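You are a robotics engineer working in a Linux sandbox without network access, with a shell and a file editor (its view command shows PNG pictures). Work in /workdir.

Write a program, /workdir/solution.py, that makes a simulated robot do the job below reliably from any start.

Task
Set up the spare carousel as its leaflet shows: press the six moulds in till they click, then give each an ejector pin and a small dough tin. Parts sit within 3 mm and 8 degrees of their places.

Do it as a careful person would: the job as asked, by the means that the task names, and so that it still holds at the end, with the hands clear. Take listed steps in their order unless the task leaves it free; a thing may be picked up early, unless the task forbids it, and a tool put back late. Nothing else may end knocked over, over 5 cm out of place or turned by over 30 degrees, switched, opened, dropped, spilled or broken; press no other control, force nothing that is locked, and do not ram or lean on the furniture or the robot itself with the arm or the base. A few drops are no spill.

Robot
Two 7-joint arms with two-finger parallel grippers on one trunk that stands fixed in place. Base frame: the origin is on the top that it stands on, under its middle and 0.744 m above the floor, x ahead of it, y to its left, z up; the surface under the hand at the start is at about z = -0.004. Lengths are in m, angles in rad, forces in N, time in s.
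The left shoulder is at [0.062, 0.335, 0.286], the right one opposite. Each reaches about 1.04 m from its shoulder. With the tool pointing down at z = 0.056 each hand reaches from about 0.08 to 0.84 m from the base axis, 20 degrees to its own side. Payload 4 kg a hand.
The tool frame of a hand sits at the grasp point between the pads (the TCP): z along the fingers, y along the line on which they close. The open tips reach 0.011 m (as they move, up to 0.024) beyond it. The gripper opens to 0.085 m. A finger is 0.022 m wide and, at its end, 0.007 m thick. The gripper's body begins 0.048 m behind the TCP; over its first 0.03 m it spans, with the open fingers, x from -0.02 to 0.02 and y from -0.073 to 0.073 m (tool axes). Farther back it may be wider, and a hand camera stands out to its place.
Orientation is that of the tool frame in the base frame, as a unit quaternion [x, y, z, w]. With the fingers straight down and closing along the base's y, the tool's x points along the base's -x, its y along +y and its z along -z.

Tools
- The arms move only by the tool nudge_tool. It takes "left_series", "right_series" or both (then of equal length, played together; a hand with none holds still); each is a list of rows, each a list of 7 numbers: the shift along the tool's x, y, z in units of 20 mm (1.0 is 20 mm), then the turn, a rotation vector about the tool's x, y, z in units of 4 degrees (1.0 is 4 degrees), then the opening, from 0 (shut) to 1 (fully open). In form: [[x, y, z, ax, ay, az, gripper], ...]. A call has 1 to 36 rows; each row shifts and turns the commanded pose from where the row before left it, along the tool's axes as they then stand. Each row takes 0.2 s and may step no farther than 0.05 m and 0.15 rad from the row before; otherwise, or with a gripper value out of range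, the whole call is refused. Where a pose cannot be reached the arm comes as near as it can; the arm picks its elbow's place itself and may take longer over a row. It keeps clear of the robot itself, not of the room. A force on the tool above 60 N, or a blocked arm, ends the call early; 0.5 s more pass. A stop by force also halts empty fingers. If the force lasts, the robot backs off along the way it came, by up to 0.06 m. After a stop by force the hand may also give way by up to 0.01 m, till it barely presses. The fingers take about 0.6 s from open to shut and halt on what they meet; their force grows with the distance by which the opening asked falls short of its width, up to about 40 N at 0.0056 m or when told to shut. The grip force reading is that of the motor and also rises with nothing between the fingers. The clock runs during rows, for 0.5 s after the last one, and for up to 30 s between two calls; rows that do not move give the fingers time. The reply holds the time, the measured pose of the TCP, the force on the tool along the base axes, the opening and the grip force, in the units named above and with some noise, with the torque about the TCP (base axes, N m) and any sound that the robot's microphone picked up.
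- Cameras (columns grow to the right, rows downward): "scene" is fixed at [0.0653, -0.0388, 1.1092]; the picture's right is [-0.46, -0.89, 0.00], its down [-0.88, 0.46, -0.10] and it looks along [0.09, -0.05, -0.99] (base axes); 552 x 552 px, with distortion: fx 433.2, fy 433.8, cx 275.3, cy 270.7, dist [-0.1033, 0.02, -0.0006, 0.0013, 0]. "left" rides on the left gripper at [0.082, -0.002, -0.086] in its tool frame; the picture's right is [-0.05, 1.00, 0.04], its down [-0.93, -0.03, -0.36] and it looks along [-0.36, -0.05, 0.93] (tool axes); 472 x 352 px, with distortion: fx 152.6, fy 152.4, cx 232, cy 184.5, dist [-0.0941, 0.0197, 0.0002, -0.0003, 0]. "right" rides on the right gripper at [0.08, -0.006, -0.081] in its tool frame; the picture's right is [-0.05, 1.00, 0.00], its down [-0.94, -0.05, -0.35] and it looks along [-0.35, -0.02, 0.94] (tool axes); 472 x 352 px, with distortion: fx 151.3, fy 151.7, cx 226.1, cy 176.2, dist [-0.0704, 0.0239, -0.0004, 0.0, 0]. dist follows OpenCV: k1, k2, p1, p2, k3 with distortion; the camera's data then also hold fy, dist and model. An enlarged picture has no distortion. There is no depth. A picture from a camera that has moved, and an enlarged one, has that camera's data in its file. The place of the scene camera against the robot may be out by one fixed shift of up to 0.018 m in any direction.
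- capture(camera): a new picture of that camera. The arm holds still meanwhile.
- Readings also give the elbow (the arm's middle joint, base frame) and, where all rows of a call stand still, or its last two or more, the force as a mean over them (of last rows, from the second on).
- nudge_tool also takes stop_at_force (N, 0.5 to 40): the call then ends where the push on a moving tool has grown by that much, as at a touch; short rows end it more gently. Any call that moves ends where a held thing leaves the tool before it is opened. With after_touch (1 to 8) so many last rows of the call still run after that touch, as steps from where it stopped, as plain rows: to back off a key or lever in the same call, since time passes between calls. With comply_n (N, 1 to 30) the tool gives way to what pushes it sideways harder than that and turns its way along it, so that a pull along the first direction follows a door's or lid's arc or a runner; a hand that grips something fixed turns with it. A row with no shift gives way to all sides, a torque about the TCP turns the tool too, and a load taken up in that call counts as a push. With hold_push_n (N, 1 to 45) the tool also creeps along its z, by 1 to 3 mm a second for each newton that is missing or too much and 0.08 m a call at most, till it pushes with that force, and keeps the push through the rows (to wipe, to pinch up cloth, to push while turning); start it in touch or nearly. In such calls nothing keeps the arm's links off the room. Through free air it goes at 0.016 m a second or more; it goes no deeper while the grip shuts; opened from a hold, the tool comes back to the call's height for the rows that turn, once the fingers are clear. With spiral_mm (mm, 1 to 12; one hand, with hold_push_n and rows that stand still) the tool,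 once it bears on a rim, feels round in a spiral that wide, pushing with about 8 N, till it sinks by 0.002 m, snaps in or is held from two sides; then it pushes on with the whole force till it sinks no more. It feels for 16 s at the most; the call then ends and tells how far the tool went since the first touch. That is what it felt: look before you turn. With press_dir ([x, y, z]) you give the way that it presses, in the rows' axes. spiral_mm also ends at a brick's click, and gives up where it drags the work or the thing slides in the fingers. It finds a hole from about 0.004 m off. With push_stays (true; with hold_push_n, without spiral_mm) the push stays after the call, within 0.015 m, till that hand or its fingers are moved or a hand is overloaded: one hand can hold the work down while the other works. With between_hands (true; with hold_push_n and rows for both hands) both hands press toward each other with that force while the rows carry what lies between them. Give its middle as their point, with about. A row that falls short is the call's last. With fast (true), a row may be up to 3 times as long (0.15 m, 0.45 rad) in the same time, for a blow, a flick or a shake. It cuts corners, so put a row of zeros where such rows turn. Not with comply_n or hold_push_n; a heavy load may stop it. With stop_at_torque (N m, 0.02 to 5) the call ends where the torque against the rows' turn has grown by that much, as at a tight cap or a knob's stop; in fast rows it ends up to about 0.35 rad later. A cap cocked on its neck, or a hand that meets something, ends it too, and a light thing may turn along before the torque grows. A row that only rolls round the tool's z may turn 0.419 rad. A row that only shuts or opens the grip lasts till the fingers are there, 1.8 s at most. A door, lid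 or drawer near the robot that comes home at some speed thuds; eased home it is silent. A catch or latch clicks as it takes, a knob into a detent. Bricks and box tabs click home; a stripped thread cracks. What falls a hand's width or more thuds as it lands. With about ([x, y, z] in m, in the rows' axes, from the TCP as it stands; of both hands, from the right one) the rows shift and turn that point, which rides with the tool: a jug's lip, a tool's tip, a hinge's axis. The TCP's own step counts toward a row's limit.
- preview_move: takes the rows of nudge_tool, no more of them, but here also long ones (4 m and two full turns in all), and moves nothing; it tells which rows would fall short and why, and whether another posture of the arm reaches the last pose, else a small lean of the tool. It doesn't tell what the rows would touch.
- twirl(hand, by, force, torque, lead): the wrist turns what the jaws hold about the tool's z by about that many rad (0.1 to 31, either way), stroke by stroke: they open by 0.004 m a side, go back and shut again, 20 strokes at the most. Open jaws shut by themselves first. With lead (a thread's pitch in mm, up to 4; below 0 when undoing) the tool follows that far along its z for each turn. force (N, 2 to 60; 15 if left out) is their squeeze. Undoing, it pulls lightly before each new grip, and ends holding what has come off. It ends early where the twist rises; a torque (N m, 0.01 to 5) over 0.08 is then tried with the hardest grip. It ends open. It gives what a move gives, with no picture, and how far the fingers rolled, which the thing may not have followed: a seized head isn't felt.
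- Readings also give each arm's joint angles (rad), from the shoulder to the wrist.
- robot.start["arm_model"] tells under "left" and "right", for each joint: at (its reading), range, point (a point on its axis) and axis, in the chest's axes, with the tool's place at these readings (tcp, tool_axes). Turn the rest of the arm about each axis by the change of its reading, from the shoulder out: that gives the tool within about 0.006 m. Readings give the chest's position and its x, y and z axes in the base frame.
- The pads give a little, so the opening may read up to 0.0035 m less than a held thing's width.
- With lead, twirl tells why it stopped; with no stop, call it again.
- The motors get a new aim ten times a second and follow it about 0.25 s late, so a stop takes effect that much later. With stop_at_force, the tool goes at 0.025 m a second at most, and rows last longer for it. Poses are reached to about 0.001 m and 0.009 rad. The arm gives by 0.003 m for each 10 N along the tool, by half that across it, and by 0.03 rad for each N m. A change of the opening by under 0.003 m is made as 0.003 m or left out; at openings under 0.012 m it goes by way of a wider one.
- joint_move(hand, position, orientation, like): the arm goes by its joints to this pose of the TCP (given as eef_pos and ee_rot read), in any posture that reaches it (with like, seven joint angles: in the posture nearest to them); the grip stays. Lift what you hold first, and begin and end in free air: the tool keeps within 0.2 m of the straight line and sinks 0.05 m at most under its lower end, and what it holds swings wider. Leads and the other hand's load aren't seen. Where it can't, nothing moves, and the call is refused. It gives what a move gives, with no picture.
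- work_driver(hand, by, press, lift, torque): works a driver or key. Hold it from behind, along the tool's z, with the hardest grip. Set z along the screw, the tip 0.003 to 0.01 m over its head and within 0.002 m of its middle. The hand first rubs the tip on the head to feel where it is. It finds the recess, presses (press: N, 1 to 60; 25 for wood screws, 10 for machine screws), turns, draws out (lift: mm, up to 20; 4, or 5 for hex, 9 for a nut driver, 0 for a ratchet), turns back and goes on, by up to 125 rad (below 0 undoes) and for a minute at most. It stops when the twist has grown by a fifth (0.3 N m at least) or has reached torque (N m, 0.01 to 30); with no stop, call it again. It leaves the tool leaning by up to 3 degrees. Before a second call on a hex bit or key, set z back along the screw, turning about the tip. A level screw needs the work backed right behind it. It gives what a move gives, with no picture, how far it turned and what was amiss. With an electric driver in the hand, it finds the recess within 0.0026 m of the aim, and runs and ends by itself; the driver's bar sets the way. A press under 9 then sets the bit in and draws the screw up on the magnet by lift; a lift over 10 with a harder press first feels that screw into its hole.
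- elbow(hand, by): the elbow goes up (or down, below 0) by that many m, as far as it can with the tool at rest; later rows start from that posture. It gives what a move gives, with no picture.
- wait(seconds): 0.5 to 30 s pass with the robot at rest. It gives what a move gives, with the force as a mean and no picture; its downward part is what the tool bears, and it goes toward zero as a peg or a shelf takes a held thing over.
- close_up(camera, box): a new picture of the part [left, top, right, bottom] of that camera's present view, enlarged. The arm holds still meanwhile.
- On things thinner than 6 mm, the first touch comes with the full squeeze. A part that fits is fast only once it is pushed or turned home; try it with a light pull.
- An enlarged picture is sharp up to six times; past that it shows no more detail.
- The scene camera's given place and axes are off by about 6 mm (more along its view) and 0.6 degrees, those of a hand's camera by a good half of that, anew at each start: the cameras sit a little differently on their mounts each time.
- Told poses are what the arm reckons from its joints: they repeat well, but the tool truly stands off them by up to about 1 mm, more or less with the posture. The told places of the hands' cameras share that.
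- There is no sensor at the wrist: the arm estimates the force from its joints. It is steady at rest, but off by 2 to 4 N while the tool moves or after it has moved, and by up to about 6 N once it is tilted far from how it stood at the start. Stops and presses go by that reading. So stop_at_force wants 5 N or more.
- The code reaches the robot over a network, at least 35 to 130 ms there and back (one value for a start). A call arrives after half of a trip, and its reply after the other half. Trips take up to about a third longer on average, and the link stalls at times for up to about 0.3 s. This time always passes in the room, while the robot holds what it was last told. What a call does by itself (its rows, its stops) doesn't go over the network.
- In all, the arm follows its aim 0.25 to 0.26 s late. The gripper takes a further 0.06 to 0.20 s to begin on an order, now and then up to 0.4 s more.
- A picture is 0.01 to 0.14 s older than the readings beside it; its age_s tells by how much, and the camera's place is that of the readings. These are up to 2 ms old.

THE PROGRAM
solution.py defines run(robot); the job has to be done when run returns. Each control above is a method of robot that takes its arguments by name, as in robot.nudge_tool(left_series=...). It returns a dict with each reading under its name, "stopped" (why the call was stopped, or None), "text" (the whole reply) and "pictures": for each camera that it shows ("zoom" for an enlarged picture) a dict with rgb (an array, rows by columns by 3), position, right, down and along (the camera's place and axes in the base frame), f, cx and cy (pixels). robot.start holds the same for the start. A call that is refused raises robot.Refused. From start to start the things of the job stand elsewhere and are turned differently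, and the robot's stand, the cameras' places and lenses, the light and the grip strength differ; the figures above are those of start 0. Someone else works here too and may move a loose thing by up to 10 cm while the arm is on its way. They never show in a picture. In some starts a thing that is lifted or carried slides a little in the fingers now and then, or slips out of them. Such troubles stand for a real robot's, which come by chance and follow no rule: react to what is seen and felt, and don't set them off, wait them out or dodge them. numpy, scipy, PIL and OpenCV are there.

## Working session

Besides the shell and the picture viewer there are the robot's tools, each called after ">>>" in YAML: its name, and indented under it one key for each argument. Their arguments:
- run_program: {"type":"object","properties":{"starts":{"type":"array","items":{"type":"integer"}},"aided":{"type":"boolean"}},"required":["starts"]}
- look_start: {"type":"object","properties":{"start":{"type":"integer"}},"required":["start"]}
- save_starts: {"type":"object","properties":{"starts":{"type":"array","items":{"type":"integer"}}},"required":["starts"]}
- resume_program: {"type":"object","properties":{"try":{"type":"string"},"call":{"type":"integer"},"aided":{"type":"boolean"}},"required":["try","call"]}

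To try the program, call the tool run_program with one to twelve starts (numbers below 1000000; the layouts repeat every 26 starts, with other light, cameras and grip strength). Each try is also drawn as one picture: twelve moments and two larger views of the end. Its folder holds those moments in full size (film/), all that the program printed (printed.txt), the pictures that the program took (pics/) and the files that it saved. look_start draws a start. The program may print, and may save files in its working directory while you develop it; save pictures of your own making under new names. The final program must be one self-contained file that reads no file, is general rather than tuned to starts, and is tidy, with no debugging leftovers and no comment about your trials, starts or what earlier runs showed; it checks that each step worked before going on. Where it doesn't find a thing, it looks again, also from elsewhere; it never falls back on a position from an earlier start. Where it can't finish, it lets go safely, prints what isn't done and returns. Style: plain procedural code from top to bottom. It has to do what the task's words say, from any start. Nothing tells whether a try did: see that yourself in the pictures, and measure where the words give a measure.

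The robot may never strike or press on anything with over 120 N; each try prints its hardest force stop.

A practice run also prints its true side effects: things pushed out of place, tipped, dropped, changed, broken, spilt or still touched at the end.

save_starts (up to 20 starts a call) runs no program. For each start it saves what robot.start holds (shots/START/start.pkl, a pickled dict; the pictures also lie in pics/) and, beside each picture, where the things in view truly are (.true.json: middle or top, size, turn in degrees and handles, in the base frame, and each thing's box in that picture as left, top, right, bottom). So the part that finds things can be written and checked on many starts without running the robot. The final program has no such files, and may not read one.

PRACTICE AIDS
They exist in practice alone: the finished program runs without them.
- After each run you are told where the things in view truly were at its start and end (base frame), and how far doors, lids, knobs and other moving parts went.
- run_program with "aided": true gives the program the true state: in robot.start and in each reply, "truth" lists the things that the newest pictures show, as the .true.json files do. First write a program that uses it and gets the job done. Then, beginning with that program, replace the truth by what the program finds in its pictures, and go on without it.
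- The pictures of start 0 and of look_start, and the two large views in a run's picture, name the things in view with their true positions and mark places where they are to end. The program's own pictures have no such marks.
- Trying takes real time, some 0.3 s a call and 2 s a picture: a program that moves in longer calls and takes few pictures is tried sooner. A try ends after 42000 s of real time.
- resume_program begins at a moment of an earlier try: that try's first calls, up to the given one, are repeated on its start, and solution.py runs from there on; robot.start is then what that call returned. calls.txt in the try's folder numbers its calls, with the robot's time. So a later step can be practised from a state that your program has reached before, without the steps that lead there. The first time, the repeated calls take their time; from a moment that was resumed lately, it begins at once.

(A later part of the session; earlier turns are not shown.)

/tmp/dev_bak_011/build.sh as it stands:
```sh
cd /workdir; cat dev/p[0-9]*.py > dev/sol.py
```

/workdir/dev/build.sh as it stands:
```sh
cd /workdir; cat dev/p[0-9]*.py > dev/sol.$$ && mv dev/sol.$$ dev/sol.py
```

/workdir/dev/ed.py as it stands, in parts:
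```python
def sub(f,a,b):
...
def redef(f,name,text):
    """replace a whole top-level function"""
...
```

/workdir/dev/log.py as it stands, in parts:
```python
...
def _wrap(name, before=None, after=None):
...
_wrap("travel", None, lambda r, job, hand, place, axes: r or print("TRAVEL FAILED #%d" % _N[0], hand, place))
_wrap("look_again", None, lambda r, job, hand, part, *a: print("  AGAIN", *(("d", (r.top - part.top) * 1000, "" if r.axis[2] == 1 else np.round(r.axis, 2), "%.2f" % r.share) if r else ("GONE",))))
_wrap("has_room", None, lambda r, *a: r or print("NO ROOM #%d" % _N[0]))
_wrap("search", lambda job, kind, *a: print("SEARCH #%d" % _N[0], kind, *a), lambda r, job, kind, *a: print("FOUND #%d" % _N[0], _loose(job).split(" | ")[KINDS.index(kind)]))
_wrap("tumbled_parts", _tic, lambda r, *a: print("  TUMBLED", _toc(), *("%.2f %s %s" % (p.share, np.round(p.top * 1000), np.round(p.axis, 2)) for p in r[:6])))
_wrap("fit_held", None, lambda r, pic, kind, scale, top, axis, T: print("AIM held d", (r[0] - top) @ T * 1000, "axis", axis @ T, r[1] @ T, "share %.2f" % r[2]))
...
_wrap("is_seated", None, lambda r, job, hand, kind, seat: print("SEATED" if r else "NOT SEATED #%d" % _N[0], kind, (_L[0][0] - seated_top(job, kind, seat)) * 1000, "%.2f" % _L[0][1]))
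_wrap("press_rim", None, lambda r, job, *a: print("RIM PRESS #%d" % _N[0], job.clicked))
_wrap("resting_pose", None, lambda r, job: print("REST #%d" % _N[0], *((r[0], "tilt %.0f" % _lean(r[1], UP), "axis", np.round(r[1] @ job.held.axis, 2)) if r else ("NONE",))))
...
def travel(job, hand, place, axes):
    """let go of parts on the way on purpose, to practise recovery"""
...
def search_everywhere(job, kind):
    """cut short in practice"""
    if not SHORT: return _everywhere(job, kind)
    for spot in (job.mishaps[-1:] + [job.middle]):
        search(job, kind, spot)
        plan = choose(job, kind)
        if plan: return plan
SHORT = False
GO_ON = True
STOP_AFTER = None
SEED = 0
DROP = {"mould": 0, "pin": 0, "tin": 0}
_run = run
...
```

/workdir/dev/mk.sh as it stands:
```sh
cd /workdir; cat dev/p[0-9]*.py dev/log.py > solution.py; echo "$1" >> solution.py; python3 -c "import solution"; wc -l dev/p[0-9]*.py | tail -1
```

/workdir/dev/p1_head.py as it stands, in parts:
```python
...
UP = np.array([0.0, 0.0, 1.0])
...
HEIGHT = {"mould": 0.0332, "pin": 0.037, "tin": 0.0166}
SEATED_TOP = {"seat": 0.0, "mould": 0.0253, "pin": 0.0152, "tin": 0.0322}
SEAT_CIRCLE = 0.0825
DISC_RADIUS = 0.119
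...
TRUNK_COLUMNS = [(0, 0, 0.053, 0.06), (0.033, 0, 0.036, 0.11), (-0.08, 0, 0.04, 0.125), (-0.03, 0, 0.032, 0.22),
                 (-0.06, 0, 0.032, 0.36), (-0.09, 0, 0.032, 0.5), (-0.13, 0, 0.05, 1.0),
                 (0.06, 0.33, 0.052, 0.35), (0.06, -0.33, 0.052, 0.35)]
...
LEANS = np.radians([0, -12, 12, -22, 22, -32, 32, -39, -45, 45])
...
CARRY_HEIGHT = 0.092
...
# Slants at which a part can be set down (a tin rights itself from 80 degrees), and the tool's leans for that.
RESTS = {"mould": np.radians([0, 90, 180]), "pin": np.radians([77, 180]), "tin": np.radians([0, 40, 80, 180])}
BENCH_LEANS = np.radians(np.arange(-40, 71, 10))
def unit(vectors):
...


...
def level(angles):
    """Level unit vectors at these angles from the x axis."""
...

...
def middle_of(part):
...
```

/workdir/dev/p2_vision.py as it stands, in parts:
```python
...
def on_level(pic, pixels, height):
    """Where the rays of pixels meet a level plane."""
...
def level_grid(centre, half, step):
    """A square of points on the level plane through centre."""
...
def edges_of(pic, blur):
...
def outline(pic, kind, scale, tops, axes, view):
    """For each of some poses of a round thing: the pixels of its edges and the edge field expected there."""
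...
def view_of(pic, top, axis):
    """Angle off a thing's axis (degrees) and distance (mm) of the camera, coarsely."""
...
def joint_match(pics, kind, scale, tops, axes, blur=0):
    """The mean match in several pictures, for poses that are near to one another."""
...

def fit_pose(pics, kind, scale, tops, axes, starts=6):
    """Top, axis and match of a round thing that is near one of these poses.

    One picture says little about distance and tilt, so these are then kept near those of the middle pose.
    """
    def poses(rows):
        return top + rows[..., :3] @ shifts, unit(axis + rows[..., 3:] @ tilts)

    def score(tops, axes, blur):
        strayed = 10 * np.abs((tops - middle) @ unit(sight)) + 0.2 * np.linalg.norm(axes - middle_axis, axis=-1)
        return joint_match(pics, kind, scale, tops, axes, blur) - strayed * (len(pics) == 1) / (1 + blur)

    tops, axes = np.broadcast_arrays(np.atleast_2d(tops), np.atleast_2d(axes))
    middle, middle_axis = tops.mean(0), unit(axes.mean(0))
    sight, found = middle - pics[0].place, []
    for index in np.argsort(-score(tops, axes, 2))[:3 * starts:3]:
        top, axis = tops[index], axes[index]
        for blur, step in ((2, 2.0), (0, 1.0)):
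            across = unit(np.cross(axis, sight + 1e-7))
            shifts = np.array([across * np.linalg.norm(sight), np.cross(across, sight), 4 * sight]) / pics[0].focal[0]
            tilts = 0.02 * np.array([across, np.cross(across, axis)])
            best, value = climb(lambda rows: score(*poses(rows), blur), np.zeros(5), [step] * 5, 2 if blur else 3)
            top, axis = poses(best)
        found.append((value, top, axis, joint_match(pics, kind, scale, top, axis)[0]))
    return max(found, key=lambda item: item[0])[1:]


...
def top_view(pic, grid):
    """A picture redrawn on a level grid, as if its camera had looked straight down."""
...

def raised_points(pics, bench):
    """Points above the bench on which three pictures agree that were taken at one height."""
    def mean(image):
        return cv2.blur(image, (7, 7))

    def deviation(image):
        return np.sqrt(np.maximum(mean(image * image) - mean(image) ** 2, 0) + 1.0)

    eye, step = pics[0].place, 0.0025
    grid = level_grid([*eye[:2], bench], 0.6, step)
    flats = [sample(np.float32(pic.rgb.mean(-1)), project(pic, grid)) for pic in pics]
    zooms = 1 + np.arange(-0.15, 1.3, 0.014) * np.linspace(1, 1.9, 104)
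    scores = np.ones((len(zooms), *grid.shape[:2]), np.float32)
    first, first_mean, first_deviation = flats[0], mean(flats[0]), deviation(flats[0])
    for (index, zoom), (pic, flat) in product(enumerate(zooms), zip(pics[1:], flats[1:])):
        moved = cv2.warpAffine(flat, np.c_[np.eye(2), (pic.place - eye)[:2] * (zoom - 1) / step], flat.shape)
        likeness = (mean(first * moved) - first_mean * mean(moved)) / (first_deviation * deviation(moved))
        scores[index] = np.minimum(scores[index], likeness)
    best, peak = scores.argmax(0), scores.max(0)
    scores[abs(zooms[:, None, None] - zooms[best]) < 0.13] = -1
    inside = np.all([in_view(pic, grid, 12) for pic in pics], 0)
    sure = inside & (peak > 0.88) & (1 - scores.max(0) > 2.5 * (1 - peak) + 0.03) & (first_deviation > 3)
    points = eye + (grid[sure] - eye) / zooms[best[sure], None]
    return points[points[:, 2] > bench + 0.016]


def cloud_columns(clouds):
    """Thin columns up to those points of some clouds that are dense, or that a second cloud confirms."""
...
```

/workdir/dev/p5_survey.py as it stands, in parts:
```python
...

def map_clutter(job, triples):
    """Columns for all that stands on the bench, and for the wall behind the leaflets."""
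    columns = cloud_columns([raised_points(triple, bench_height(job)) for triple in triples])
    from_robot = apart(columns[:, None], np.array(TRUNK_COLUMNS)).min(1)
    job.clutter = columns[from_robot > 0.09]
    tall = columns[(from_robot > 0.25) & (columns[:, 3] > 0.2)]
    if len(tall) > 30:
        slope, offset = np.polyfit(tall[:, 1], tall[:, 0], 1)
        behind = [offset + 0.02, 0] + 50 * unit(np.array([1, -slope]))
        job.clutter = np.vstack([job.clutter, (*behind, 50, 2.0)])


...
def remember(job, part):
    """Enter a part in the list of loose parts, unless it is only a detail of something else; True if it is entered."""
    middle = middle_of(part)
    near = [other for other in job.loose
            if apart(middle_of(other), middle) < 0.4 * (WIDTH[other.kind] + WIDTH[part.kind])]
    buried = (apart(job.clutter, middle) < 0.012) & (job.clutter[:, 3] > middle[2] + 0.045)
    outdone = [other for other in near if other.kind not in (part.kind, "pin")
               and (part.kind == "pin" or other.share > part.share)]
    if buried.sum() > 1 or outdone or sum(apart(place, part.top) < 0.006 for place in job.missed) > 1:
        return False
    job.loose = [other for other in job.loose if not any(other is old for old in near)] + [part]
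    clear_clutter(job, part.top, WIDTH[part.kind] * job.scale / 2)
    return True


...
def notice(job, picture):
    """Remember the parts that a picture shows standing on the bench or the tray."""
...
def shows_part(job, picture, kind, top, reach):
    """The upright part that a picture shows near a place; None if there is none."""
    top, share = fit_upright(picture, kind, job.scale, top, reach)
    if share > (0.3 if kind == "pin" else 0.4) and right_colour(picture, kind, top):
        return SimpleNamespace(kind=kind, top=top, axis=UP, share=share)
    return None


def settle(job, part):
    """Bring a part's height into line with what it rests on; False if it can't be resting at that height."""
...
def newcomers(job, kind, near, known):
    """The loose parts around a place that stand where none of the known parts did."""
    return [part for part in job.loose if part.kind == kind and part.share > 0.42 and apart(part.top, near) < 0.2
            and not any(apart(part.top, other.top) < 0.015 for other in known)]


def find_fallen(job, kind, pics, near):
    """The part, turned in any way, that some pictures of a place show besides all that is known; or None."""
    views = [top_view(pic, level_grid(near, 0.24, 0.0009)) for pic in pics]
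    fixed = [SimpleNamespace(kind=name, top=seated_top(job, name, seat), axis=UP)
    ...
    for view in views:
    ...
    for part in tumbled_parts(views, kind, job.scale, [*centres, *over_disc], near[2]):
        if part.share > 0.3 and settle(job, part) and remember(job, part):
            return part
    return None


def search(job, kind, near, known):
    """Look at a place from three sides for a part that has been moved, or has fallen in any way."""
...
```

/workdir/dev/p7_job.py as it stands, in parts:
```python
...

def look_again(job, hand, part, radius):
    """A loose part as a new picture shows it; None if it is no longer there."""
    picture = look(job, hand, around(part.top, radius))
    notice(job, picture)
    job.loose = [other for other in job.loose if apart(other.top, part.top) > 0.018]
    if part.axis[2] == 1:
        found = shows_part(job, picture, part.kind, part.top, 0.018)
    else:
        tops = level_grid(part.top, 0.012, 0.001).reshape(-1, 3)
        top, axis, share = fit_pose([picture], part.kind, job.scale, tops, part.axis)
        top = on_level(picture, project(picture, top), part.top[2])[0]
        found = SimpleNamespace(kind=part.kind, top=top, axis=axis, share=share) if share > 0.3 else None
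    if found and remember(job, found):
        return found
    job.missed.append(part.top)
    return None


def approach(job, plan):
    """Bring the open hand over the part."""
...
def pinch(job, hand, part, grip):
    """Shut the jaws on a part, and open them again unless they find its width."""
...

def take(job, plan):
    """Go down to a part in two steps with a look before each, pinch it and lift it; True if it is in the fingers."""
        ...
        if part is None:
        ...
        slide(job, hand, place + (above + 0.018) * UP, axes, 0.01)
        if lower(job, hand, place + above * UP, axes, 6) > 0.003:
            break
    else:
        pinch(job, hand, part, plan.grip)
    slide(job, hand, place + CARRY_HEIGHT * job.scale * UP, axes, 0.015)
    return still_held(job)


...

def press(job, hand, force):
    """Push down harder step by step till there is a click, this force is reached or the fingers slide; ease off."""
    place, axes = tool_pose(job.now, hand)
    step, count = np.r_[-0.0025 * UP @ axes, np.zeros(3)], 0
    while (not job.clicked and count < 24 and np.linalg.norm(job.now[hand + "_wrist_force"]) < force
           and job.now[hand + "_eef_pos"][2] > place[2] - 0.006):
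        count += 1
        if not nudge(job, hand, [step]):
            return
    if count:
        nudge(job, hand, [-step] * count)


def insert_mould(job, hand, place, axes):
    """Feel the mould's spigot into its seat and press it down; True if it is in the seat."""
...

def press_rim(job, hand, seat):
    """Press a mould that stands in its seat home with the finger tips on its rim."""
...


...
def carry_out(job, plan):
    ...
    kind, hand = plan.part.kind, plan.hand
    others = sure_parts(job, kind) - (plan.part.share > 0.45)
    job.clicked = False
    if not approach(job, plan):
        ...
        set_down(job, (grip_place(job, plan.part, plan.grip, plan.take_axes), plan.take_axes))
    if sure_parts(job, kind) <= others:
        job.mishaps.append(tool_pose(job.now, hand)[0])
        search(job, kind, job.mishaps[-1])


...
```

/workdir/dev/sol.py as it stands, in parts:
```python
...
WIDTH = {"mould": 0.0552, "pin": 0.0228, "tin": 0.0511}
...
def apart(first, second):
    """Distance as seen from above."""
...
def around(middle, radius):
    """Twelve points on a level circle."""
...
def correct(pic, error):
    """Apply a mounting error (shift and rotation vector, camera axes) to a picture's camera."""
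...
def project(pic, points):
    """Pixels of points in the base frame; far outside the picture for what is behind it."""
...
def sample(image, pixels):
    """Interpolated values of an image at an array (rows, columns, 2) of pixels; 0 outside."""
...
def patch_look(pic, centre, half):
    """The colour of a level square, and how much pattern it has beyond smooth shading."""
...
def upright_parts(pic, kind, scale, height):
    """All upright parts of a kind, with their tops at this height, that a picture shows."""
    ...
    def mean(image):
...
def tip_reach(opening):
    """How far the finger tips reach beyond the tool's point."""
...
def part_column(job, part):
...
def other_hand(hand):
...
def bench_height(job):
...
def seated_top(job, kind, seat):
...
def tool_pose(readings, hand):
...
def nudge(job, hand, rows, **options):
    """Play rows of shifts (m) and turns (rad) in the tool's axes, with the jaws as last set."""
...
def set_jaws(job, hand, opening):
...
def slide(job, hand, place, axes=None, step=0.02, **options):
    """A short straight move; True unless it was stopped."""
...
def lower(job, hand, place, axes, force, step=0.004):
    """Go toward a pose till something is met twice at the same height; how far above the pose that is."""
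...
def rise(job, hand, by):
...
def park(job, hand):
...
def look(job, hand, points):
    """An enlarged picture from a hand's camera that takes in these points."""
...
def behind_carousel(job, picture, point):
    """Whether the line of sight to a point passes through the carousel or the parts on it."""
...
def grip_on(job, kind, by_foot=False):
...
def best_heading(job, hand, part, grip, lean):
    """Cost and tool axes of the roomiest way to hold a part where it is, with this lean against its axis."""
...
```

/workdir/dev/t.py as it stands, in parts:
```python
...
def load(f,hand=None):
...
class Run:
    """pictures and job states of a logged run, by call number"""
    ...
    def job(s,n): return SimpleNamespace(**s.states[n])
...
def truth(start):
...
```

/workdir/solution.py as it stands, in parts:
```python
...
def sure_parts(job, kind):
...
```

```bash
cd /workdir/dev; cat > n0.py <<'EOF'
from t import *
S.right_colour=lambda pic,kind,top:(lambda c,p:c.min()>.62*c.max() and p<0.08)(*patch_look(pic,top,.24*WIDTH[kind]))
T=[];F=[]
for d in sorted(glob.glob('../runs/011_*')+glob.glob('../runs/010_*'))[int(sys.argv[1])::2]:
    R=Run(d.split('/')[-1]); tr=truth(int(d.split('start')[1]))['pin']; n0=min(n for n,L in R.looks.items() if L.kind); job=R.job(n0)
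    for n,L in R.looks.items():
        if n>=n0 and L.kind!='pin' or L.what in('AIM','SEATED') or not L.file: continue
        pic=correct(load(L.file,L.hand),job.camera_error.get(L.hand,np.zeros(6)))
        for p in upright_parts(pic,'pin',job.scale,bench_height(job)+0.037*job.scale):
            if behind_carousel(R.job(max(n,n0)),pic,p.top): continue
            c,pat=patch_look(pic,p.top,.24*WIDTH['pin']); ring=np.median(sample(pic.rgb,project(pic,around(p.top,0.016)[None])))
            (T if apart(tr,p.top).min()<0.012 else F).append((p.share,pat,c.mean()/ring,*p.top[:2],int(d.split('start')[1]),n))
print(len(T),np.quantile(np.array(T)[:,:3],[0,.01,.05,.5,.95,.99,1],axis=0).T.round(3))
F=np.array(F); print(len(F),(F[:,1]<.04).sum(),(F[:,1]<.065).sum()); print(F[(F[:,1]<.065)&(F[:,2]>.5)].round(2))
EOF
python3 n0.py 0 > /tmp/a0 & python3 n0.py 1; wait; cat /tmp/a0
```

```text
251 [[0.401 0.426 0.479 0.621 0.833 0.853 0.863]
 [0.002 0.002 0.002 0.006 0.012 0.023 0.028]
 [0.601 0.885 1.06  1.384 1.768 2.257 2.438]]
41 12 28
[[ 0.4   0.03  1.12  0.53  0.39 20.   25.  ]
 [ 0.46  0.02  1.15  0.53  0.39 20.   26.  ]
 [ 0.61  0.03  0.5   0.45  0.55 20.   33.  ]
 [ 0.6   0.04  0.59  0.45  0.55 20.   34.  ]
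 [ 0.42  0.05  0.84  0.21 -0.03  1.    9.  ]
 [ 0.43  0.04  0.81  0.21 -0.03  1.   10.  ]
 [ 0.44  0.02  0.84  0.4   0.4   1.   25.  ]
 [ 0.43  0.02  0.85  0.4   0.4   1.   26.  ]
 [ 0.41  0.05  0.75  0.39  0.4   1.   33.  ]
 [ 0.4   0.04  0.89  0.57  0.48  1.   34.  ]
 [ 0.39  0.04  0.89  0.57  0.51  1.   34.  ]
 [ 0.4   0.01  0.8   0.86 -0.22  1.   62.  ]
 [ 0.4   0.02  0.93  0.46  0.19 13.   16.  ]
 [ 0.4   0.02  0.99  0.46  0.19 13.   17.  ]
 [ 0.49  0.    4.28  0.71 -0.36 13.   53.  ]
 [ 0.4   0.    4.72  0.73 -0.25 13.   53.  ]
 [ 0.39  0.06  0.9   0.22 -0.1   2.    8.  ]
 [ 0.39  0.06  0.88  0.35 -0.1   2.    8.  ]
 [ 0.4   0.03  1.48  0.38 -0.03  2.   27.  ]
 [ 0.6   0.04  0.52  0.33  0.    2.   27.  ]
 [ 0.45  0.04  0.84  0.46 -0.29  2.   34.  ]
 [ 0.38  0.04  0.85  0.46 -0.29  2.   35.  ]]
359 [[0.387 0.419 0.459 0.626 0.83  0.853 0.863]
 [0.001 0.002 0.003 0.005 0.014 0.02  0.032]
 [0.714 0.821 1.037 1.366 1.726 2.446 4.324]]
80 38 60
[[  0.4    0.03   1.55   0.46   0.32   0.    24.  ]
 [  0.39   0.03   1.58   0.46   0.32   0.    25.  ]
 [  0.61   0.03   0.51   0.34  -0.05   3.   339.  ]
 [  0.41   0.01   0.97   0.47  -0.15   3.   343.  ]
 [  0.4    0.01   0.71   0.14  -0.45   3.   351.  ]
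 [  0.6    0.02   0.55   0.34  -0.05   3.   367.  ]
 [  0.43   0.01   0.96   0.47  -0.15   3.   370.  ]
 [  0.41   0.03   0.72   0.14  -0.45   3.   378.  ]
 [  0.61   0.03   0.5    0.34  -0.05   3.   394.  ]
 [  0.4    0.03   0.72   0.14  -0.45   3.   405.  ]
 [  0.6    0.02   0.54   0.34  -0.05   3.   420.  ]
 [  0.6    0.03   0.53   0.34  -0.05   3.   421.  ]
 [  0.42   0.02   0.71   0.14  -0.45   3.   432.  ]
 [  0.59   0.05   0.65   0.34  -0.04   3.   447.  ]
 [  0.4    0.02   0.72   0.14  -0.45   3.   459.  ]
 [  0.39   0.01   1.     0.47  -0.15   3.   478.  ]
 [  0.41   0.02   0.72   0.14  -0.45   3.   487.  ]
 [  0.6    0.03   0.53   0.34  -0.05   3.   503.  ]
 [  0.4    0.02   0.72   0.14  -0.45   3.   515.  ]
 [  0.61   0.03   0.5    0.34  -0.05   3.   531.  ]
 [  0.6    0.03   0.53   0.34  -0.05   3.   532.  ]
 [  0.42   0.01   0.95   0.47  -0.15   3.   535.  ]
 [  0.4    0.03   0.71   0.14  -0.45   3.   544.  ]
 [  0.59   0.03   0.56   0.34  -0.05   3.   560.  ]
 [  0.41   0.02   0.71   0.14  -0.45   3.   572.  ]
 [  0.6    0.04   0.6    0.34  -0.04   3.   587.  ]
 [  0.61   0.02   0.51   0.34  -0.05   3.   588.  ]
 [  0.43   0.02   0.71   0.14  -0.45   3.   600.  ]
 [  0.6    0.06   0.67   0.34  -0.04   3.   616.  ]
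 [  0.39   0.01   0.97   0.47  -0.15   3.   619.  ]
 [  0.41   0.02   0.71   0.14  -0.45   3.   649.  ]
 [  0.58   0.04   0.61   0.34  -0.04   3.   664.  ]
 [  0.59   0.03   0.53   0.34  -0.05   3.   665.  ]
 [  0.42   0.02   0.71   0.14  -0.45   3.   676.  ]
 [  0.6    0.03   0.6    0.34  -0.04   3.   691.  ]
 [  0.41   0.02   0.71   0.14  -0.45   3.   703.  ]
 [  0.44   0.06   0.84   0.37   0.07  10.    15.  ]
 [  0.49   0.04   0.87   0.37   0.07  10.    16.  ]
 [  0.38   0.05   0.98   0.63  -0.32  10.    52.  ]
 [  0.39   0.05   0.94   0.63  -0.3   10.    52.  ]
 [  0.4    0.06   0.77   0.3    0.27  14.    18.  ]
 [  0.42   0.06   1.19   0.73   0.11  14.    19.  ]
 [  0.39   0.05   0.86   0.43   0.3   14.    26.  ]
 [  0.46   0.06   0.87   0.43   0.31  14.    27.  ]
 [  0.45   0.06   0.83   0.51   0.27   4.    27.  ]
 [  0.49   0.05   0.84   0.51   0.27   4.    28.  ]
 [  0.39   0.01   0.78   0.81  -0.31   6.    54.  ]]
```

```bash
cd /workdir/dev; python3 - <<'EOF'
from ed import *
redef('p2_vision.py','right_colour','''def is_grey(colours):
    return colours.min(-1) > 0.62 * colours.max(-1)


def right_colour(pic, kind, top, slack=1.0):
    """Dough is yellow; moulds and pins are grey, and the head of a pin is plain and bright."""
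    colour, pattern = patch_look(pic, top, 0.24 * WIDTH[kind])
    red, green, blue = colour
    if kind == "tin":
        return blue < 0.7 * green and 0.5 * red < green < 1.15 * red
    ground = np.median(sample(pic.rgb, project(pic, around(top, 0.016)[None])))
    return is_grey(colour) and (kind == "mould" or pattern < 0.04 * slack and slack * colour.mean() > 0.9 * ground)


def convincing(pics, part, scale):
    """Whether a fallen part's match rests on edges of all directions, and on something of its colour."""
    core = part.top - np.linspace(0.2, 0.8, 7)[:, None] * part.axis * HEIGHT[part.kind] * scale
    grey = np.mean([is_grey(sample(pic.rgb, project(pic, core[None]))) for pic in pics])
    worst = []
    for pic in pics:
        pixels, expected = outline(pic, part.kind, scale, part.top, part.axis, view_of(pic, part.top, part.axis))
        kept = unit(expected[0]) @ level(np.arange(12) * np.pi / 6)[:, :2].T < 0.5
        shown = (sample(edges_of(pic, 0), pixels) * expected).sum(-1)
        worst.append(np.min(shown @ kept / (np.linalg.norm(expected, axis=-1) @ kept + 1e-9)))
    return min(np.mean(worst), part.share - 0.05) > 0.19 and (part.kind == "tin" or grey > 0.35)
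''')
sub('p2_vision.py','''def fit_pose(''','''def fit_depth(pic, kind, scale, top):
    """The top of an upright thing, moved along the line of sight to where its size fits best."""
    tops = top + np.linspace(-0.008, 0.008, 33)[:, None] * (top - pic.place) / (top - pic.place)[2]
    return tops[joint_match([pic], kind, scale, tops, UP).argmax()]


def fit_pose(''')
sub('p2_vision.py','''def raised_points(''','''def find_wall(pics, centre):
    """The wall as a huge column, from the two long edges of the bench around a point on it."""
    grid = level_grid(centre, 0.64, 0.004)
    field = np.mean([edges_of(top_view(pic, grid), 0) for pic in pics], 0)
    angles, offsets = np.radians(np.arange(-25, 25, 0.25)), np.arange(-0.6, 1.0, 0.004)
    lines = np.array([np.histogram(grid @ level(angle), offsets, weights=field @ level(2 * angle)[:2])[0]
                      for angle in angles])
    front, back = lines * (offsets[1:] < 0), lines * (offsets[1:] > 0.62)
    best = (front.max(1) + back.max(1)).argmax()
    return (*(offsets[back[best].argmax()] - 0.015 + 50) * level(angles[best])[:2], 50, 2.0)


def raised_points(''')
redef('p5_survey.py','map_clutter','''def map_clutter(job, triples):
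    """Columns for all that stands on the bench, and for the wall behind it."""
    columns = cloud_columns([raised_points(triple, bench_height(job)) for triple in triples])
    from_robot = apart(columns[:, None], np.array(TRUNK_COLUMNS)).min(1)
    wall = find_wall([triple[0] for triple in triples], [0.3, job.middle[1], bench_height(job)])
    job.clutter = np.vstack([columns[from_robot > 0.09], wall])
''')
sub('p5_survey.py','''    buried = (apart(job.clutter, middle) < 0.012) & (job.clutter[:, 3] > middle[2] + 0.045)
''','''    gaps = apart(job.clutter, middle) - job.clutter[:, 2]
    buried = np.sum((gaps < 0.009) & (job.clutter[:, 3] > middle[2] + 0.045)) > 1 or gaps.min() < -0.004
''')
sub('p5_survey.py','if buried.sum() > 1 or','if buried or')
sub('p5_survey.py','and right_colour(picture, kind, top):','and right_colour(picture, kind, top, 1.8):')
sub('p5_survey.py','''        if part.share > 0.3 and settle(job, part) and remember(job, part):
            return part
    return None
''','''        clear = all(apart(middle_of(other), middle_of(part)) > 0.02 for other in job.loose if other.kind == kind)
        on_tip = kind == "pin" and part.axis[2] > 0.8 and apart(job.seats, part.top).min() > 0.03
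        if clear and not on_tip and convincing(pics, part, job.scale) and settle(job, part) and remember(job, part):
            break
''')
sub('p5_survey.py','"""The part, turned in any way, that some pictures of a place show besides all that is known; or None."""','"""Remember the part, turned in any way, that some pictures of a place show besides all that is known."""')
redef('p7_job.py','look_again','''def look_again(job, hand, part, radius):
    """A loose part as a new picture shows it; None if it is no longer there."""
    picture = look(job, hand, around(part.top, radius))
    notice(job, picture)
    job.loose = [other for other in job.loose if apart(other.top, part.top) > 0.018]
    if part.axis[2] == 1:
        found = shows_part(job, picture, part.kind, part.top, 0.018)
        if found and part.kind != "pin":
            found.top = fit_depth(picture, part.kind, job.scale, found.top)
    else:
        tops = level_grid(part.top, 0.012, 0.001).reshape(-1, 3)
        top, axis, share = fit_pose([picture], part.kind, job.scale, tops, part.axis)
        top = on_level(picture, project(picture, top), part.top[2])[0]
        found = SimpleNamespace(kind=part.kind, top=top, axis=axis, share=share) if share > 0.25 else None
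    if found and remember(job, found):
        return found
    job.missed.append(part.top)
    return None
''')
sub('p7_job.py','''def take(job, plan):''','''def lift(job, hand, part, place, axes):
    """Lift the hand from a grip; a part that reaches under the disc is drawn out first."""
    *middle, radius, top = part_column(job, part)
    under = DISC_RADIUS * job.scale + radius - apart(middle, job.middle)
    if job.held and under > 0 and top < job.middle[2]:
        place = place + under * unit(np.r_[middle - job.middle[:2], 0])
        slide(job, hand, place + 0.002 * UP, axes, 0.005)
    slide(job, hand, place + CARRY_HEIGHT * job.scale * UP, axes, 0.015)


def take(job, plan):''')
sub('p7_job.py','''        pinch(job, hand, part, plan.grip)
    slide(job, hand, place + CARRY_HEIGHT * job.scale * UP, axes, 0.015)
''','''        pinch(job, hand, part, plan.grip)
    lift(job, hand, plan.part, place, axes)
''')
sub('p7_job.py','axes, 6) > 0.003:','axes, 6) > 0.004:')
redef('p7_job.py','press','''def press(job, hand, force):
    """Push down harder step by step, yielding sideways, till there is a click, this force or a slide; ease off."""
    place, axes = tool_pose(job.now, hand)
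    steps = []
    while not job.clicked and len(steps) < 30 and job.now[hand + "_eef_pos"][2] > place[2] - 0.007:
        felt = np.array(job.now[hand + "_wrist_force"])
        if np.linalg.norm(felt) > force:
            break
        steps.append(np.r_[(0.00015 * felt * [1, 1, 0] - 0.0025 * UP) @ axes, np.zeros(3)])
        if not nudge(job, hand, steps[-1:]):
            return
    if steps:
        nudge(job, hand, -np.array(steps[::-1]))
''')
redef('p7_job.py','press_rim','''def press_home(job, seat):
    """Press a mould that stands in its seat down with the finger tips on its floor."""
    floor = SimpleNamespace(kind="mould", top=seated_top(job, "mould", seat), axis=UP)
    choices = [(*best_heading(job, hand, floor, grip_on(job, "mould"), lean), hand, lean)
               for hand, lean in product(job.camera_error, LEANS)]
    _, axes, hand, _ = min(choices, key=lambda choice: choice[0] + 5 * abs(choice[3]))
    place = floor.top - MOULD_FLOOR * job.scale * UP - tip_reach(0) * axes[:, 2]
    park(job, other_hand(hand))
    set_jaws(job, hand, 0.0075)
    if travel(job, hand, place + 0.04 * UP, axes):
        lower(job, hand, place - 0.003 * UP, axes, 8, 0.003)
        press(job, hand, 52)
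        while job.now[hand + "_eef_pos"][2] < place[2] + 0.04 and not rise(job, hand, 0.06) and "left the tool" in job.now["text"]:
            pass
''')
sub('p7_job.py','''        while job.now[hand + "_eef_pos"][2] < place[2] + 0.04 and not rise(job, hand, 0.06) and "left the tool" in job.now["text"]:
            pass
''','''        rise(job, hand, 0.07)
''')
sub('p7_job.py','press_rim(job, hand, seat)','press_home(job, seat)')
sub('p1_head.py','SEAT_CIRCLE =','MOULD_FLOOR = 0.0098\nSEAT_CIRCLE =')
sub('p1_head.py','np.radians([77, 180])','np.radians([75, 180])')
sub('p7_job.py','''    others = sure_parts(job, kind) - (plan.part.share > 0.45)
''','''    others = [part for part in job.loose if part is not plan.part]
''')
sub('p7_job.py','''    if sure_parts(job, kind) <= others:
        job.mishaps.append(tool_pose(job.now, hand)[0])
        search(job, kind, job.mishaps[-1])
''','''    here, _ = tool_pose(job.now, hand)
    if not newcomers(job, kind, here, others):
        job.mishaps.append(here)
        search(job, kind, here, others)
''')
sub('p7_job.py','search(job, kind, spot)','search(job, kind, spot, job.loose)')
sub('p5_survey.py','''    return [part for part in job.loose if part.kind == kind and part.share > 0.42 and apart(part.top, near) < 0.2
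            and not any(apart(part.top, other.top) < 0.015 for other in known)]''','''    return [part for part in job.loose if part.kind == kind and (part.share > 0.45 or part.axis[2] < 1)
            and apart(part.top, near) < 0.2 and not any(apart(part.top, other.top) < 0.015 for other in known)]''')
sub('log.py','search(job, kind, spot)','search(job, kind, spot, job.loose)')
sub('log.py','kind, *a), lambda r, job, kind, *a: print("FOUND','kind, a[0]), lambda r, job, kind, *a: print("FOUND')
sub('log.py','_wrap("press_rim", None, lambda r, job, *a: print("RIM PRESS','_wrap("press_home", None, lambda r, job, *a: print("HOME PRESS')
sub('log.py','SHORT = False\n','''SHORT = False
WEAK = 99
_press = press
def press(job, hand, force): return _press(job, hand, min(force, WEAK) if job.held else force)
''')
sub('log.py','for p in r[:6])))','for p in r[:2])))')
EOF
cd ..; sh dev/mk.sh 'SHORT=True; STOP_AFTER="pin"; WEAK=22'
```

```text
 1440 total
```

>>> run_program:
  starts: [3,12,20,10,13]
  aided: true

```text
start 3: the program ran to its end; ended at 548 s after 373 calls; force stops 0; side effects: none; picture: runs/013_start3/film.png
truly, at the start (base frame, m): steel ejector pin middle [0.079, -0.593, 0.018], turned -45.0 degrees; small dough tin middle [0.25, -0.851, 0.011], turned -152.0 degrees; steel ejector pin middle [0.543, -0.546, 0.018], turned 131.0 degrees; small dough tin middle [0.219, -0.942, 0.011], turned -99.0 degrees; steel ejector pin middle [0.163, -0.637, 0.018], turned 167.0 degrees; small dough tin middle [0.362, -0.908, 0.011], turned 37.0 degrees; steel ejector pin middle [0.146, -0.405, 0.018], turned 76.0 degrees; small dough tin middle [0.305, -0.954, 0.011], turned 176.0 degrees; steel ejector pin middle [0.17, -0.698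, 0.018], turned -24.0 degrees; small dough tin middle [0.45, -0.934, 0.011], turned 70.0 degrees; steel ejector pin middle [0.547, -0.691, 0.018], turned -77.0 degrees; small dough tin middle [0.367, -1.028, 0.011], turned -50.0 degrees; small nylon mould middle [0.245, -0.416, 0.016], turned -77.0 degrees; small nylon mould middle [0.249, -0.311, 0.016], turned 97.0 degrees; small nylon mould middle [0.382, -0.414, 0.016], turned -84.0 degrees; small nylon mould middle [0.357, -0.315, 0.016], turned -99.0 degrees
truly, at the end (base frame, m): steel ejector pin middle [0.471, -0.608, 0.044], turned 37.0 degrees; small dough tin middle [0.25, -0.851, 0.011], turned -152.0 degrees; steel ejector pin middle [0.481, -0.697, 0.044], turned -148.0 degrees; small dough tin middle [0.219, -0.942, 0.011], turned -99.0 degrees; steel ejector pin middle [0.408, -0.75, 0.044], turned -178.0 degrees; small dough tin middle [0.362, -0.908, 0.011], turned 37.0 degrees; steel ejector pin middle [0.326, -0.714, 0.044], turned 30.0 degrees; small dough tin middle [0.305, -0.954, 0.011], turned 176.0 degrees; steel ejector pin middle [0.389, -0.572, 0.044], turned 12.0 degrees; small dough tin middle [0.45, -0.934, 0.011], turned 70.0 degrees; steel ejector pin middle [0.316, -0.625, 0.044], turned 63.0 degrees; small dough tin middle [0.367, -1.028, 0.011], turned -50.0 degrees; small nylon mould middle [0.408, -0.75, 0.057], turned -125.0 degrees; small nylon mould middle [0.316, -0.625, 0.057], turned 59.0 degrees; small nylon mould middle [0.326, -0.714, 0.057], turned -134.0 degrees; small nylon mould middle [0.471, -0.608, 0.057], turned -129.0 degrees

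   #366 537 r nudge n5 d[18.8  0.8 30.2] g16.9  -> [ 0.3289 -0.7227  0.1157] F[1.8, 0.4, -1.0] op 24.3/43 q3 0.03 
   #367 539 r nudge n7 d[ 7.5 -0.1 11.8] g16.9 {'stop_at_force': 5} -> [ 0.329  -0.7228  0.1023] F[0.9, -0.2, 0.2] op 24.3/43 q3 0.03 
   #368 541 r nudge n2 d[0. 0. 0.] g32.9  -> [ 0.3287 -0.7229  0.1023] F[1.5, 1.3, 0.1] op 33.3/0 q3 0.03 
   #369 542 r nudge n4 d[-34.5  -0.1 -55.1] g32.9  -> [ 0.3286 -0.723   0.1671] F[1.3, 0.0, -1.2] op 33.3/0 q3 0.04 
   #370 543 r nudge n3 d[ 34.6  -0.3 -25.3] g32.9  -> [ 0.3433 -0.7625  0.1693] F[1.6, 0.5, -0.4] op 33.3/0 q3 0.04 
   #371 look
SEATED pin [0.4 0.5 0. ] 0.34
   #372 546 r jm [ 0.205  -0.7413  0.3123] q [-1.26  0.52  0.02  1.18 -0.06  1.72 -0.08] -> [ 0.2045 -0.7412  0.3128] F[1.2, 0.7, -1.3] op 33.3/0 q3 0.06 
   #373 548 r jm [ 0.0863 -0.6289  0.37  ] q [-1.48 -0.03 -0.    1.69 -0.    1.48 -0.  ] -> [ 0.0858 -0.6281  0.3698] F[0.7, 0.8, -0.5] op 33.3/0 q3 0.09 
Not done: 6 of the six seats lack their tin.
END #373
==========================================================================================================================================================================================================================================================================================================================================================================================================================================================================================================================================================================================================================================================================================================================================================================================================================================================================================================================================================================================================================================================================================================================================================================================================================================================================================================================================================================================================================================================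==================================================================================================

start 12: the program ran to its end; ended at 579 s after 334 calls; force stops 0; side effects: none; picture: runs/013_start12/film.png
truly, at the start (base frame, m): steel ejector pin middle [0.155, -0.154, 0.014], turned -94.0 degrees; small dough tin middle [0.112, -0.5, 0.009], turned -90.0 degrees; steel ejector pin middle [0.153, -0.247, 0.014], turned 16.0 degrees; small dough tin middle [0.108, -0.57, 0.009], turned -177.0 degrees; steel ejector pin middle [0.091, -0.103, 0.014], turned 175.0 degrees; small dough tin middle [0.203, -0.511, 0.009], turned 136.0 degrees; steel ejector pin middle [0.162, -0.198, 0.014], turned 51.0 degrees; small dough tin middle [0.154, -0.613, 0.009], turned 107.0 degrees; steel ejector pin middle [0.386, -0.174, 0.014], turned -165.0 degrees; small dough tin middle [0.259, -0.547, 0.009], turned 148.0 degrees; steel ejector pin middle [0.501, 0.047, 0.014], turned 66.0 degrees; small dough tin middle [0.241, -0.632, 0.009], turned -99.0 degrees; small nylon mould middle [0.222, -0.025, 0.012], turned -94.0 degrees; small nylon mould middle [0.37, 0.082, 0.012], turned -94.0 degrees; small nylon mould middle [0.302, 0.03, 0.012], turned -20.0 degrees; small nylon mould middle [0.141, 0.098, 0.012], turned 132.0 degrees
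truly, at the end (base frame, m): 
solution.py", line 970, in shows_part
    top, share = fit_upright(picture, kind, job.scale, top, reach)
                 ~~~~~~~~~~~^^^^^^^^^^^^^^^^^^^^^^^^^^^^^^^^^^^^^^
  File "solution.py", line 1466, in g
    r = f(*a, **k)
  File "solution.py", line 273, in fit_upright
    rough = match(pic, kind, scale, tops, UP, view_of(pic, guess, UP), round(0.5 * step / pixel))
  File "solution.py", line 233, in match
    return (sample(edges_of(pic, blur), pixels) * expected).sum(-1).mean(1)
                   ~~~~~~~~^^^^^^^^^^^
  File "solution.py", line 180, in edges_of
    pic.edges[blur] = cv2.GaussianBlur(edges_of(pic, 0), (0, 0), blur) if blur else edge_field(pic.rgb)
                      ~~~~~~~~~~~~~~~~^^^^^^^^^^^^^^^^^^^^^^^^^^^^^^^^
cv2.error: OpenCV(4.12.0) /io/opencv/modules/imgproc/src/smooth.dispatch.cpp:293: error: (-215:Assertion failed) ksize.width > 0 && ksize.width % 2 == 1 && ksize.height > 0 && ksize.height % 2 == 1 in function 'createGaussianKernels'

CRASH
END #334
=====================================================================================================================================================================================================================================================================================================================================================================================================================================================================================================================================================================================================================================================================================================================================================================================================================================================================================================================================================================================================================================================================================================================================================================================================================================================================================================================================================================================================================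=======================================================================================================================================

start 20: the program ran to its end; ended at 687 s after 441 calls; force stops 0; side effects: none; picture: runs/013_start20/film.png
truly, at the start (base frame, m): steel ejector pin middle [0.091, -0.058, 0.016], turned 122.0 degrees; small dough tin middle [0.24, -0.266, 0.008], turned 48.0 degrees; steel ejector pin middle [0.129, 0.162, 0.016], turned -173.0 degrees; small dough tin middle [0.25, -0.368, 0.008], turned -159.0 degrees; steel ejector pin middle [0.172, -0.11, 0.016], turned -21.0 degrees; small dough tin middle [0.334, -0.282, 0.008], turned -146.0 degrees; steel ejector pin middle [0.581, 0.233, 0.016], turned -173.0 degrees; small dough tin middle [0.317, -0.353, 0.008], turned 6.0 degrees; steel ejector pin middle [0.224, 0.082, 0.016], turned -19.0 degrees; small dough tin middle [0.401, -0.268, 0.008], turned 53.0 degrees; steel ejector pin middle [0.082, 0.146, 0.016], turned 74.0 degrees; small dough tin middle [0.427, -0.333, 0.008], turned 31.0 degrees; small nylon mould middle [0.138, 0.077, 0.014], turned -57.0 degrees; small nylon mould middle [0.298, 0.31, 0.014], turned 179.0 degrees; small nylon mould middle [0.34, 0.191, 0.014], turned -143.0 degrees; small nylon mould middle [0.374, 0.294, 0.014], turned -109.0 degrees
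truly, at the end (base frame, m): steel ejector pin middle [0.242, -0.084, 0.041], turned 143.0 degrees; small dough tin middle [0.24, -0.266, 0.008], turned 48.0 degrees; steel ejector pin middle [0.344, 0.036, 0.041], turned -159.0 degrees; small dough tin middle [0.25, -0.368, 0.008], turned -159.0 degrees; steel ejector pin middle [0.258, 0.005, 0.041], turned 40.0 degrees; small dough tin middle [0.334, -0.282, 0.008], turned -146.0 degrees; steel ejector pin middle [0.397, -0.112, 0.041], turned 149.0 degrees; small dough tin middle [0.317, -0.353, 0.008], turned 6.0 degrees; steel ejector pin middle [0.311, -0.143, 0.041], turned -21.0 degrees; small dough tin middle [0.401, -0.268, 0.008], turned 53.0 degrees; steel ejector pin middle [0.413, -0.023, 0.041], turned 77.0 degrees; small dough tin middle [0.427, -0.333, 0.008], turned 31.0 degrees; small nylon mould middle [0.242, -0.084, 0.054], turned -55.0 degrees; small nylon mould middle [0.413, -0.022, 0.054], turned 139.0 degrees; small nylon mould middle [0.397, -0.112, 0.054], turned 157.0 degrees; small nylon mould middle [0.312, -0.143, 0.054], turned -152.0 degrees
orce': 5} -> [ 0.4141 -0.022   0.0972] F[0.8, -1.3, -1.1] op 24.8/31 q3 -0.00 
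   #435 677 r nudge n2 d[0. 0. 0.] g33.2  -> [ 0.4139 -0.0222  0.0979] F[2.0, -0.9, 0.3] op 33.5/0 q3 0.00 
   #436 679 r nudge n4 d[ -0.4   0.3 -65. ] g33.2  -> [ 0.4135 -0.0224  0.1626] F[1.7, -1.9, -0.8] op 33.5/0 q3 -0.01 
   #437 680 r nudge n1 d[-12.1  -0.2 -13.7] g33.2  -> [ 0.4039 -0.0303  0.1763] F[-0.2, -2.7, -0.3] op 33.5/0 q3 -0.01 
   #438 look
SEATED pin [-0.05 -0.45  0.  ] 0.63
   #439 682 r jm [ 0.4756 -0.3379  0.2498] q [-0.02  0.31 -0.01  1.68  0.    1.15 -0.01] -> [ 0.4756 -0.3384  0.2497] F[0.0, -1.9, -1.0] op 33.5/0 q3 -0.01 
   #440 685 r jm [ 0.3252 -0.5776  0.3148] q [-0.75  0.14 -0.    1.68  0.    1.32 -0.01] -> [ 0.3251 -0.5775  0.3148] F[3.0, -1.2, -0.4] op 33.5/0 q3 0.03 
   #441 687 r jm [ 0.0863 -0.6289  0.37  ] q [-1.48 -0.03 -0.    1.69 -0.    1.48 -0.  ] -> [ 0.0863 -0.6283  0.3704] F[-0.9, -1.3, -0.4] op 33.5/0 q3 0.26 
Not done: 6 of the six seats lack their tin.
END #441
========================================================================================================================================================================================================================================================================================================================================================================================================================================================================================================================================================================================================================================================================================================================================================================================================================================================================================================================================================================================================================================================================================================================================================================================================================================================================================================================================================================================================================================================================================================================================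====================

start 10: the program ran to its end; ended at 1124 s after 437 calls; force stops 0; side effects: none; picture: runs/013_start10/film.png
truly, at the start (base frame, m): steel ejector pin middle [0.125, -0.11, 0.015], turned -86.0 degrees; small dough tin middle [0.181, -0.391, 0.008], turned 29.0 degrees; steel ejector pin middle [0.209, 0.012, 0.015], turned -82.0 degrees; small dough tin middle [0.2, -0.475, 0.008], turned 68.0 degrees; steel ejector pin middle [0.155, -0.248, 0.015], turned -136.0 degrees; small dough tin middle [0.28, -0.363, 0.008], turned 100.0 degrees; steel ejector pin middle [0.446, 0.188, 0.015], turned -10.0 degrees; small dough tin middle [0.284, -0.465, 0.008], turned 146.0 degrees; steel ejector pin middle [0.164, -0.172, 0.015], turned -69.0 degrees; small dough tin middle [0.386, -0.34, 0.008], turned 12.0 degrees; steel ejector pin middle [0.472, 0.131, 0.015], turned -84.0 degrees; small dough tin middle [0.406, -0.417, 0.008], turned 95.0 degrees; small nylon mould middle [0.192, 0.125, 0.013], turned 159.0 degrees; small nylon mould middle [0.066, 0.138, 0.013], turned -6.0 degrees; small nylon mould middle [0.297, 0.038, 0.013], turned -99.0 degrees; small nylon mould middle [0.297, 0.169, 0.013], turned -18.0 degrees
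truly, at the end (base frame, m): steel ejector pin middle [0.143, -0.111, 0.004], turned -97.0 degrees; small dough tin middle [0.181, -0.391, 0.008], turned 29.0 degrees; steel ejector pin middle [0.209, 0.012, 0.015], turned -82.0 degrees; small dough tin middle [0.2, -0.475, 0.008], turned 68.0 degrees; steel ejector pin middle [0.155, -0.248, 0.015], turned -136.0 degrees; small dough tin middle [0.28, -0.363, 0.008], turned 100.0 degrees; steel ejector pin middle [0.446, 0.188, 0.015], turned -10.0 degrees; small dough tin middle [0.284, -0.465, 0.008], turned 146.0 degrees; steel ejector pin middle [0.164, -0.172, 0.015], turned -69.0 degrees; small dough tin middle [0.386, -0.34, 0.008], turned 12.0 degrees; steel ejector pin middle [0.463, 0.114, 0.004], turned -40.0 degrees; small dough tin middle [0.406, -0.417, 0.008], turned 95.0 degrees; small nylon mould middle [0.388, -0.153, 0.053], turned 158.0 degrees; small nylon mould middle [0.307, -0.119, 0.053], turned 4.0 degrees; small nylon mould middle [0.297, -0.041, 0.034], turned -115.0 degrees; small nylon mould middle [0.237, -0.173, 0.053], turned -52.0 degrees
solution.py", line 970, in shows_part
    top, share = fit_upright(picture, kind, job.scale, top, reach)
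                 ~~~~~~~~~~~^^^^^^^^^^^^^^^^^^^^^^^^^^^^^^^^^^^^^^
  File "solution.py", line 1466, in g
    r = f(*a, **k)
  File "solution.py", line 273, in fit_upright
    rough = match(pic, kind, scale, tops, UP, view_of(pic, guess, UP), round(0.5 * step / pixel))
  File "solution.py", line 233, in match
    return (sample(edges_of(pic, blur), pixels) * expected).sum(-1).mean(1)
                   ~~~~~~~~^^^^^^^^^^^
  File "solution.py", line 180, in edges_of
    pic.edges[blur] = cv2.GaussianBlur(edges_of(pic, 0), (0, 0), blur) if blur else edge_field(pic.rgb)
                      ~~~~~~~~~~~~~~~~^^^^^^^^^^^^^^^^^^^^^^^^^^^^^^^^
cv2.error: OpenCV(4.12.0) /io/opencv/modules/imgproc/src/smooth.dispatch.cpp:293: error: (-215:Assertion failed) ksize.width > 0 && ksize.width % 2 == 1 && ksize.height > 0 && ksize.height % 2 == 1 in function 'createGaussianKernels'

CRASH
END #437
============================================================================================================================================================================================================================================================================================================================================================================================================================================================================================================================================================================================================================================================================================================================================================================================================================================================================================================================================================================================================================================================================================================================================================================================================================================================================================================================================================================================================================================================================================================================================================

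start 13: the program ran to its end; ended at 687 s after 467 calls; force stops 0; side effects: none; picture: runs/013_start13/film.png
truly, at the start (base frame, m): steel ejector pin middle [0.048, -0.16, 0.013], turned 37.0 degrees; small dough tin middle [0.123, -0.483, 0.007], turned 165.0 degrees; steel ejector pin middle [0.423, -0.156, 0.013], turned -79.0 degrees; small dough tin middle [0.095, -0.543, 0.007], turned 163.0 degrees; steel ejector pin middle [0.442, -0.096, 0.013], turned -137.0 degrees; small dough tin middle [0.206, -0.512, 0.007], turned 93.0 degrees; steel ejector pin middle [0.2, -0.144, 0.013], turned 111.0 degrees; small dough tin middle [0.178, -0.608, 0.007], turned -126.0 degrees; steel ejector pin middle [0.491, -0.058, 0.013], turned -31.0 degrees; small dough tin middle [0.278, -0.534, 0.007], turned 45.0 degrees; steel ejector pin middle [0.16, 0.023, 0.013], turned 27.0 degrees; small dough tin middle [0.254, -0.603, 0.007], turned -32.0 degrees; small nylon mould middle [0.34, 0.05, 0.011], turned -83.0 degrees; small nylon mould middle [0.26, 0.069, 0.011], turned -94.0 degrees; small nylon mould middle [0.32, -0.023, 0.011], turned -117.0 degrees; small nylon mould middle [0.414, 0.016, 0.011], turned -146.0 degrees
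truly, at the end (base frame, m): steel ejector pin middle [0.2, -0.302, 0.037], turned 24.0 degrees; small dough tin middle [0.123, -0.483, 0.007], turned 165.0 degrees; steel ejector pin middle [0.294, -0.191, 0.037], turned -97.0 degrees; small dough tin middle [0.095, -0.543, 0.007], turned 163.0 degrees; steel ejector pin middle [0.358, -0.245, 0.037], turned -150.0 degrees; small dough tin middle [0.206, -0.512, 0.007], turned 93.0 degrees; steel ejector pin middle [0.264, -0.356, 0.037], turned 3.0 degrees; small dough tin middle [0.178, -0.608, 0.007], turned -126.0 degrees; steel ejector pin middle [0.215, -0.219, 0.037], turned -47.0 degrees; small dough tin middle [0.278, -0.534, 0.007], turned 45.0 degrees; steel ejector pin middle [0.343, -0.328, 0.037], turned -48.0 degrees; small dough tin middle [0.254, -0.603, 0.007], turned -32.0 degrees; small nylon mould middle [0.358, -0.245, 0.049], turned -78.0 degrees; small nylon mould middle [0.294, -0.191, 0.049], turned -115.0 degrees; small nylon mould middle [0.215, -0.219, 0.049], turned -107.0 degrees; small nylon mould middle [0.264, -0.356, 0.049], turned -176.0 degrees
 0.1 18.5] g15.2 {'stop_at_force': 5} -> [ 0.2032 -0.3039  0.0924] F[-1.2, -0.1, 2.2] op 22.6/33 q3 -0.01 
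   #461 677 l nudge n2 d[0. 0. 0.] g31.2  -> [ 0.2033 -0.3039  0.0923] F[0.0, 1.0, 2.1] op 31.6/0 q3 -0.01 
   #462 678 l nudge n4 d[-13.6   0.1 -63.6] g31.2  -> [ 0.2032 -0.3031  0.1572] F[0.4, 1.4, 0.0] op 31.6/0 q3 -0.01 
   #463 679 l nudge n1 d[  6.5   0.4 -15.8] g31.2  -> [ 0.2113 -0.308   0.1713] F[0.7, 0.7, 0.3] op 31.6/0 q3 -0.01 
   #464 look
SEATED pin [-0.25 -0.05  0.  ] 0.44
   #465 682 l jm [0.5431 0.0147 0.2886] q [ 0.53  0.77 -0.    0.78 -0.09  1.7  -0.51] -> [0.5429 0.0144 0.2891] F[-0.8, -0.3, 0.3] op 31.6/0 q3 0.01 
   #466 684 l jm [0.5035 0.4121 0.3597] q [-0.22  0.37 -0.    1.23 -0.05  1.59 -0.25] -> [0.5028 0.4125 0.3604] F[0.5, 0.7, -0.4] op 31.6/0 q3 0.03 
   #467 687 l jm [0.2323 0.5757 0.37  ] q [-0.96 -0.03 -0.    1.69  0.    1.48  0.  ] -> [0.232  0.5756 0.3699] F[1.8, 0.6, 1.0] op 31.6/0 q3 0.11 
Not done: 6 of the six seats lack their tin.
END #467
============================================================================================================================================================================================================================================================================================================================================================================================================================================================================================================================================================================================================================================================================================================================================================================================================================================================================================================================================================================================================================================================================================================================================================================================================================================================================================================================================================================================================================================================================================================================================================
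```

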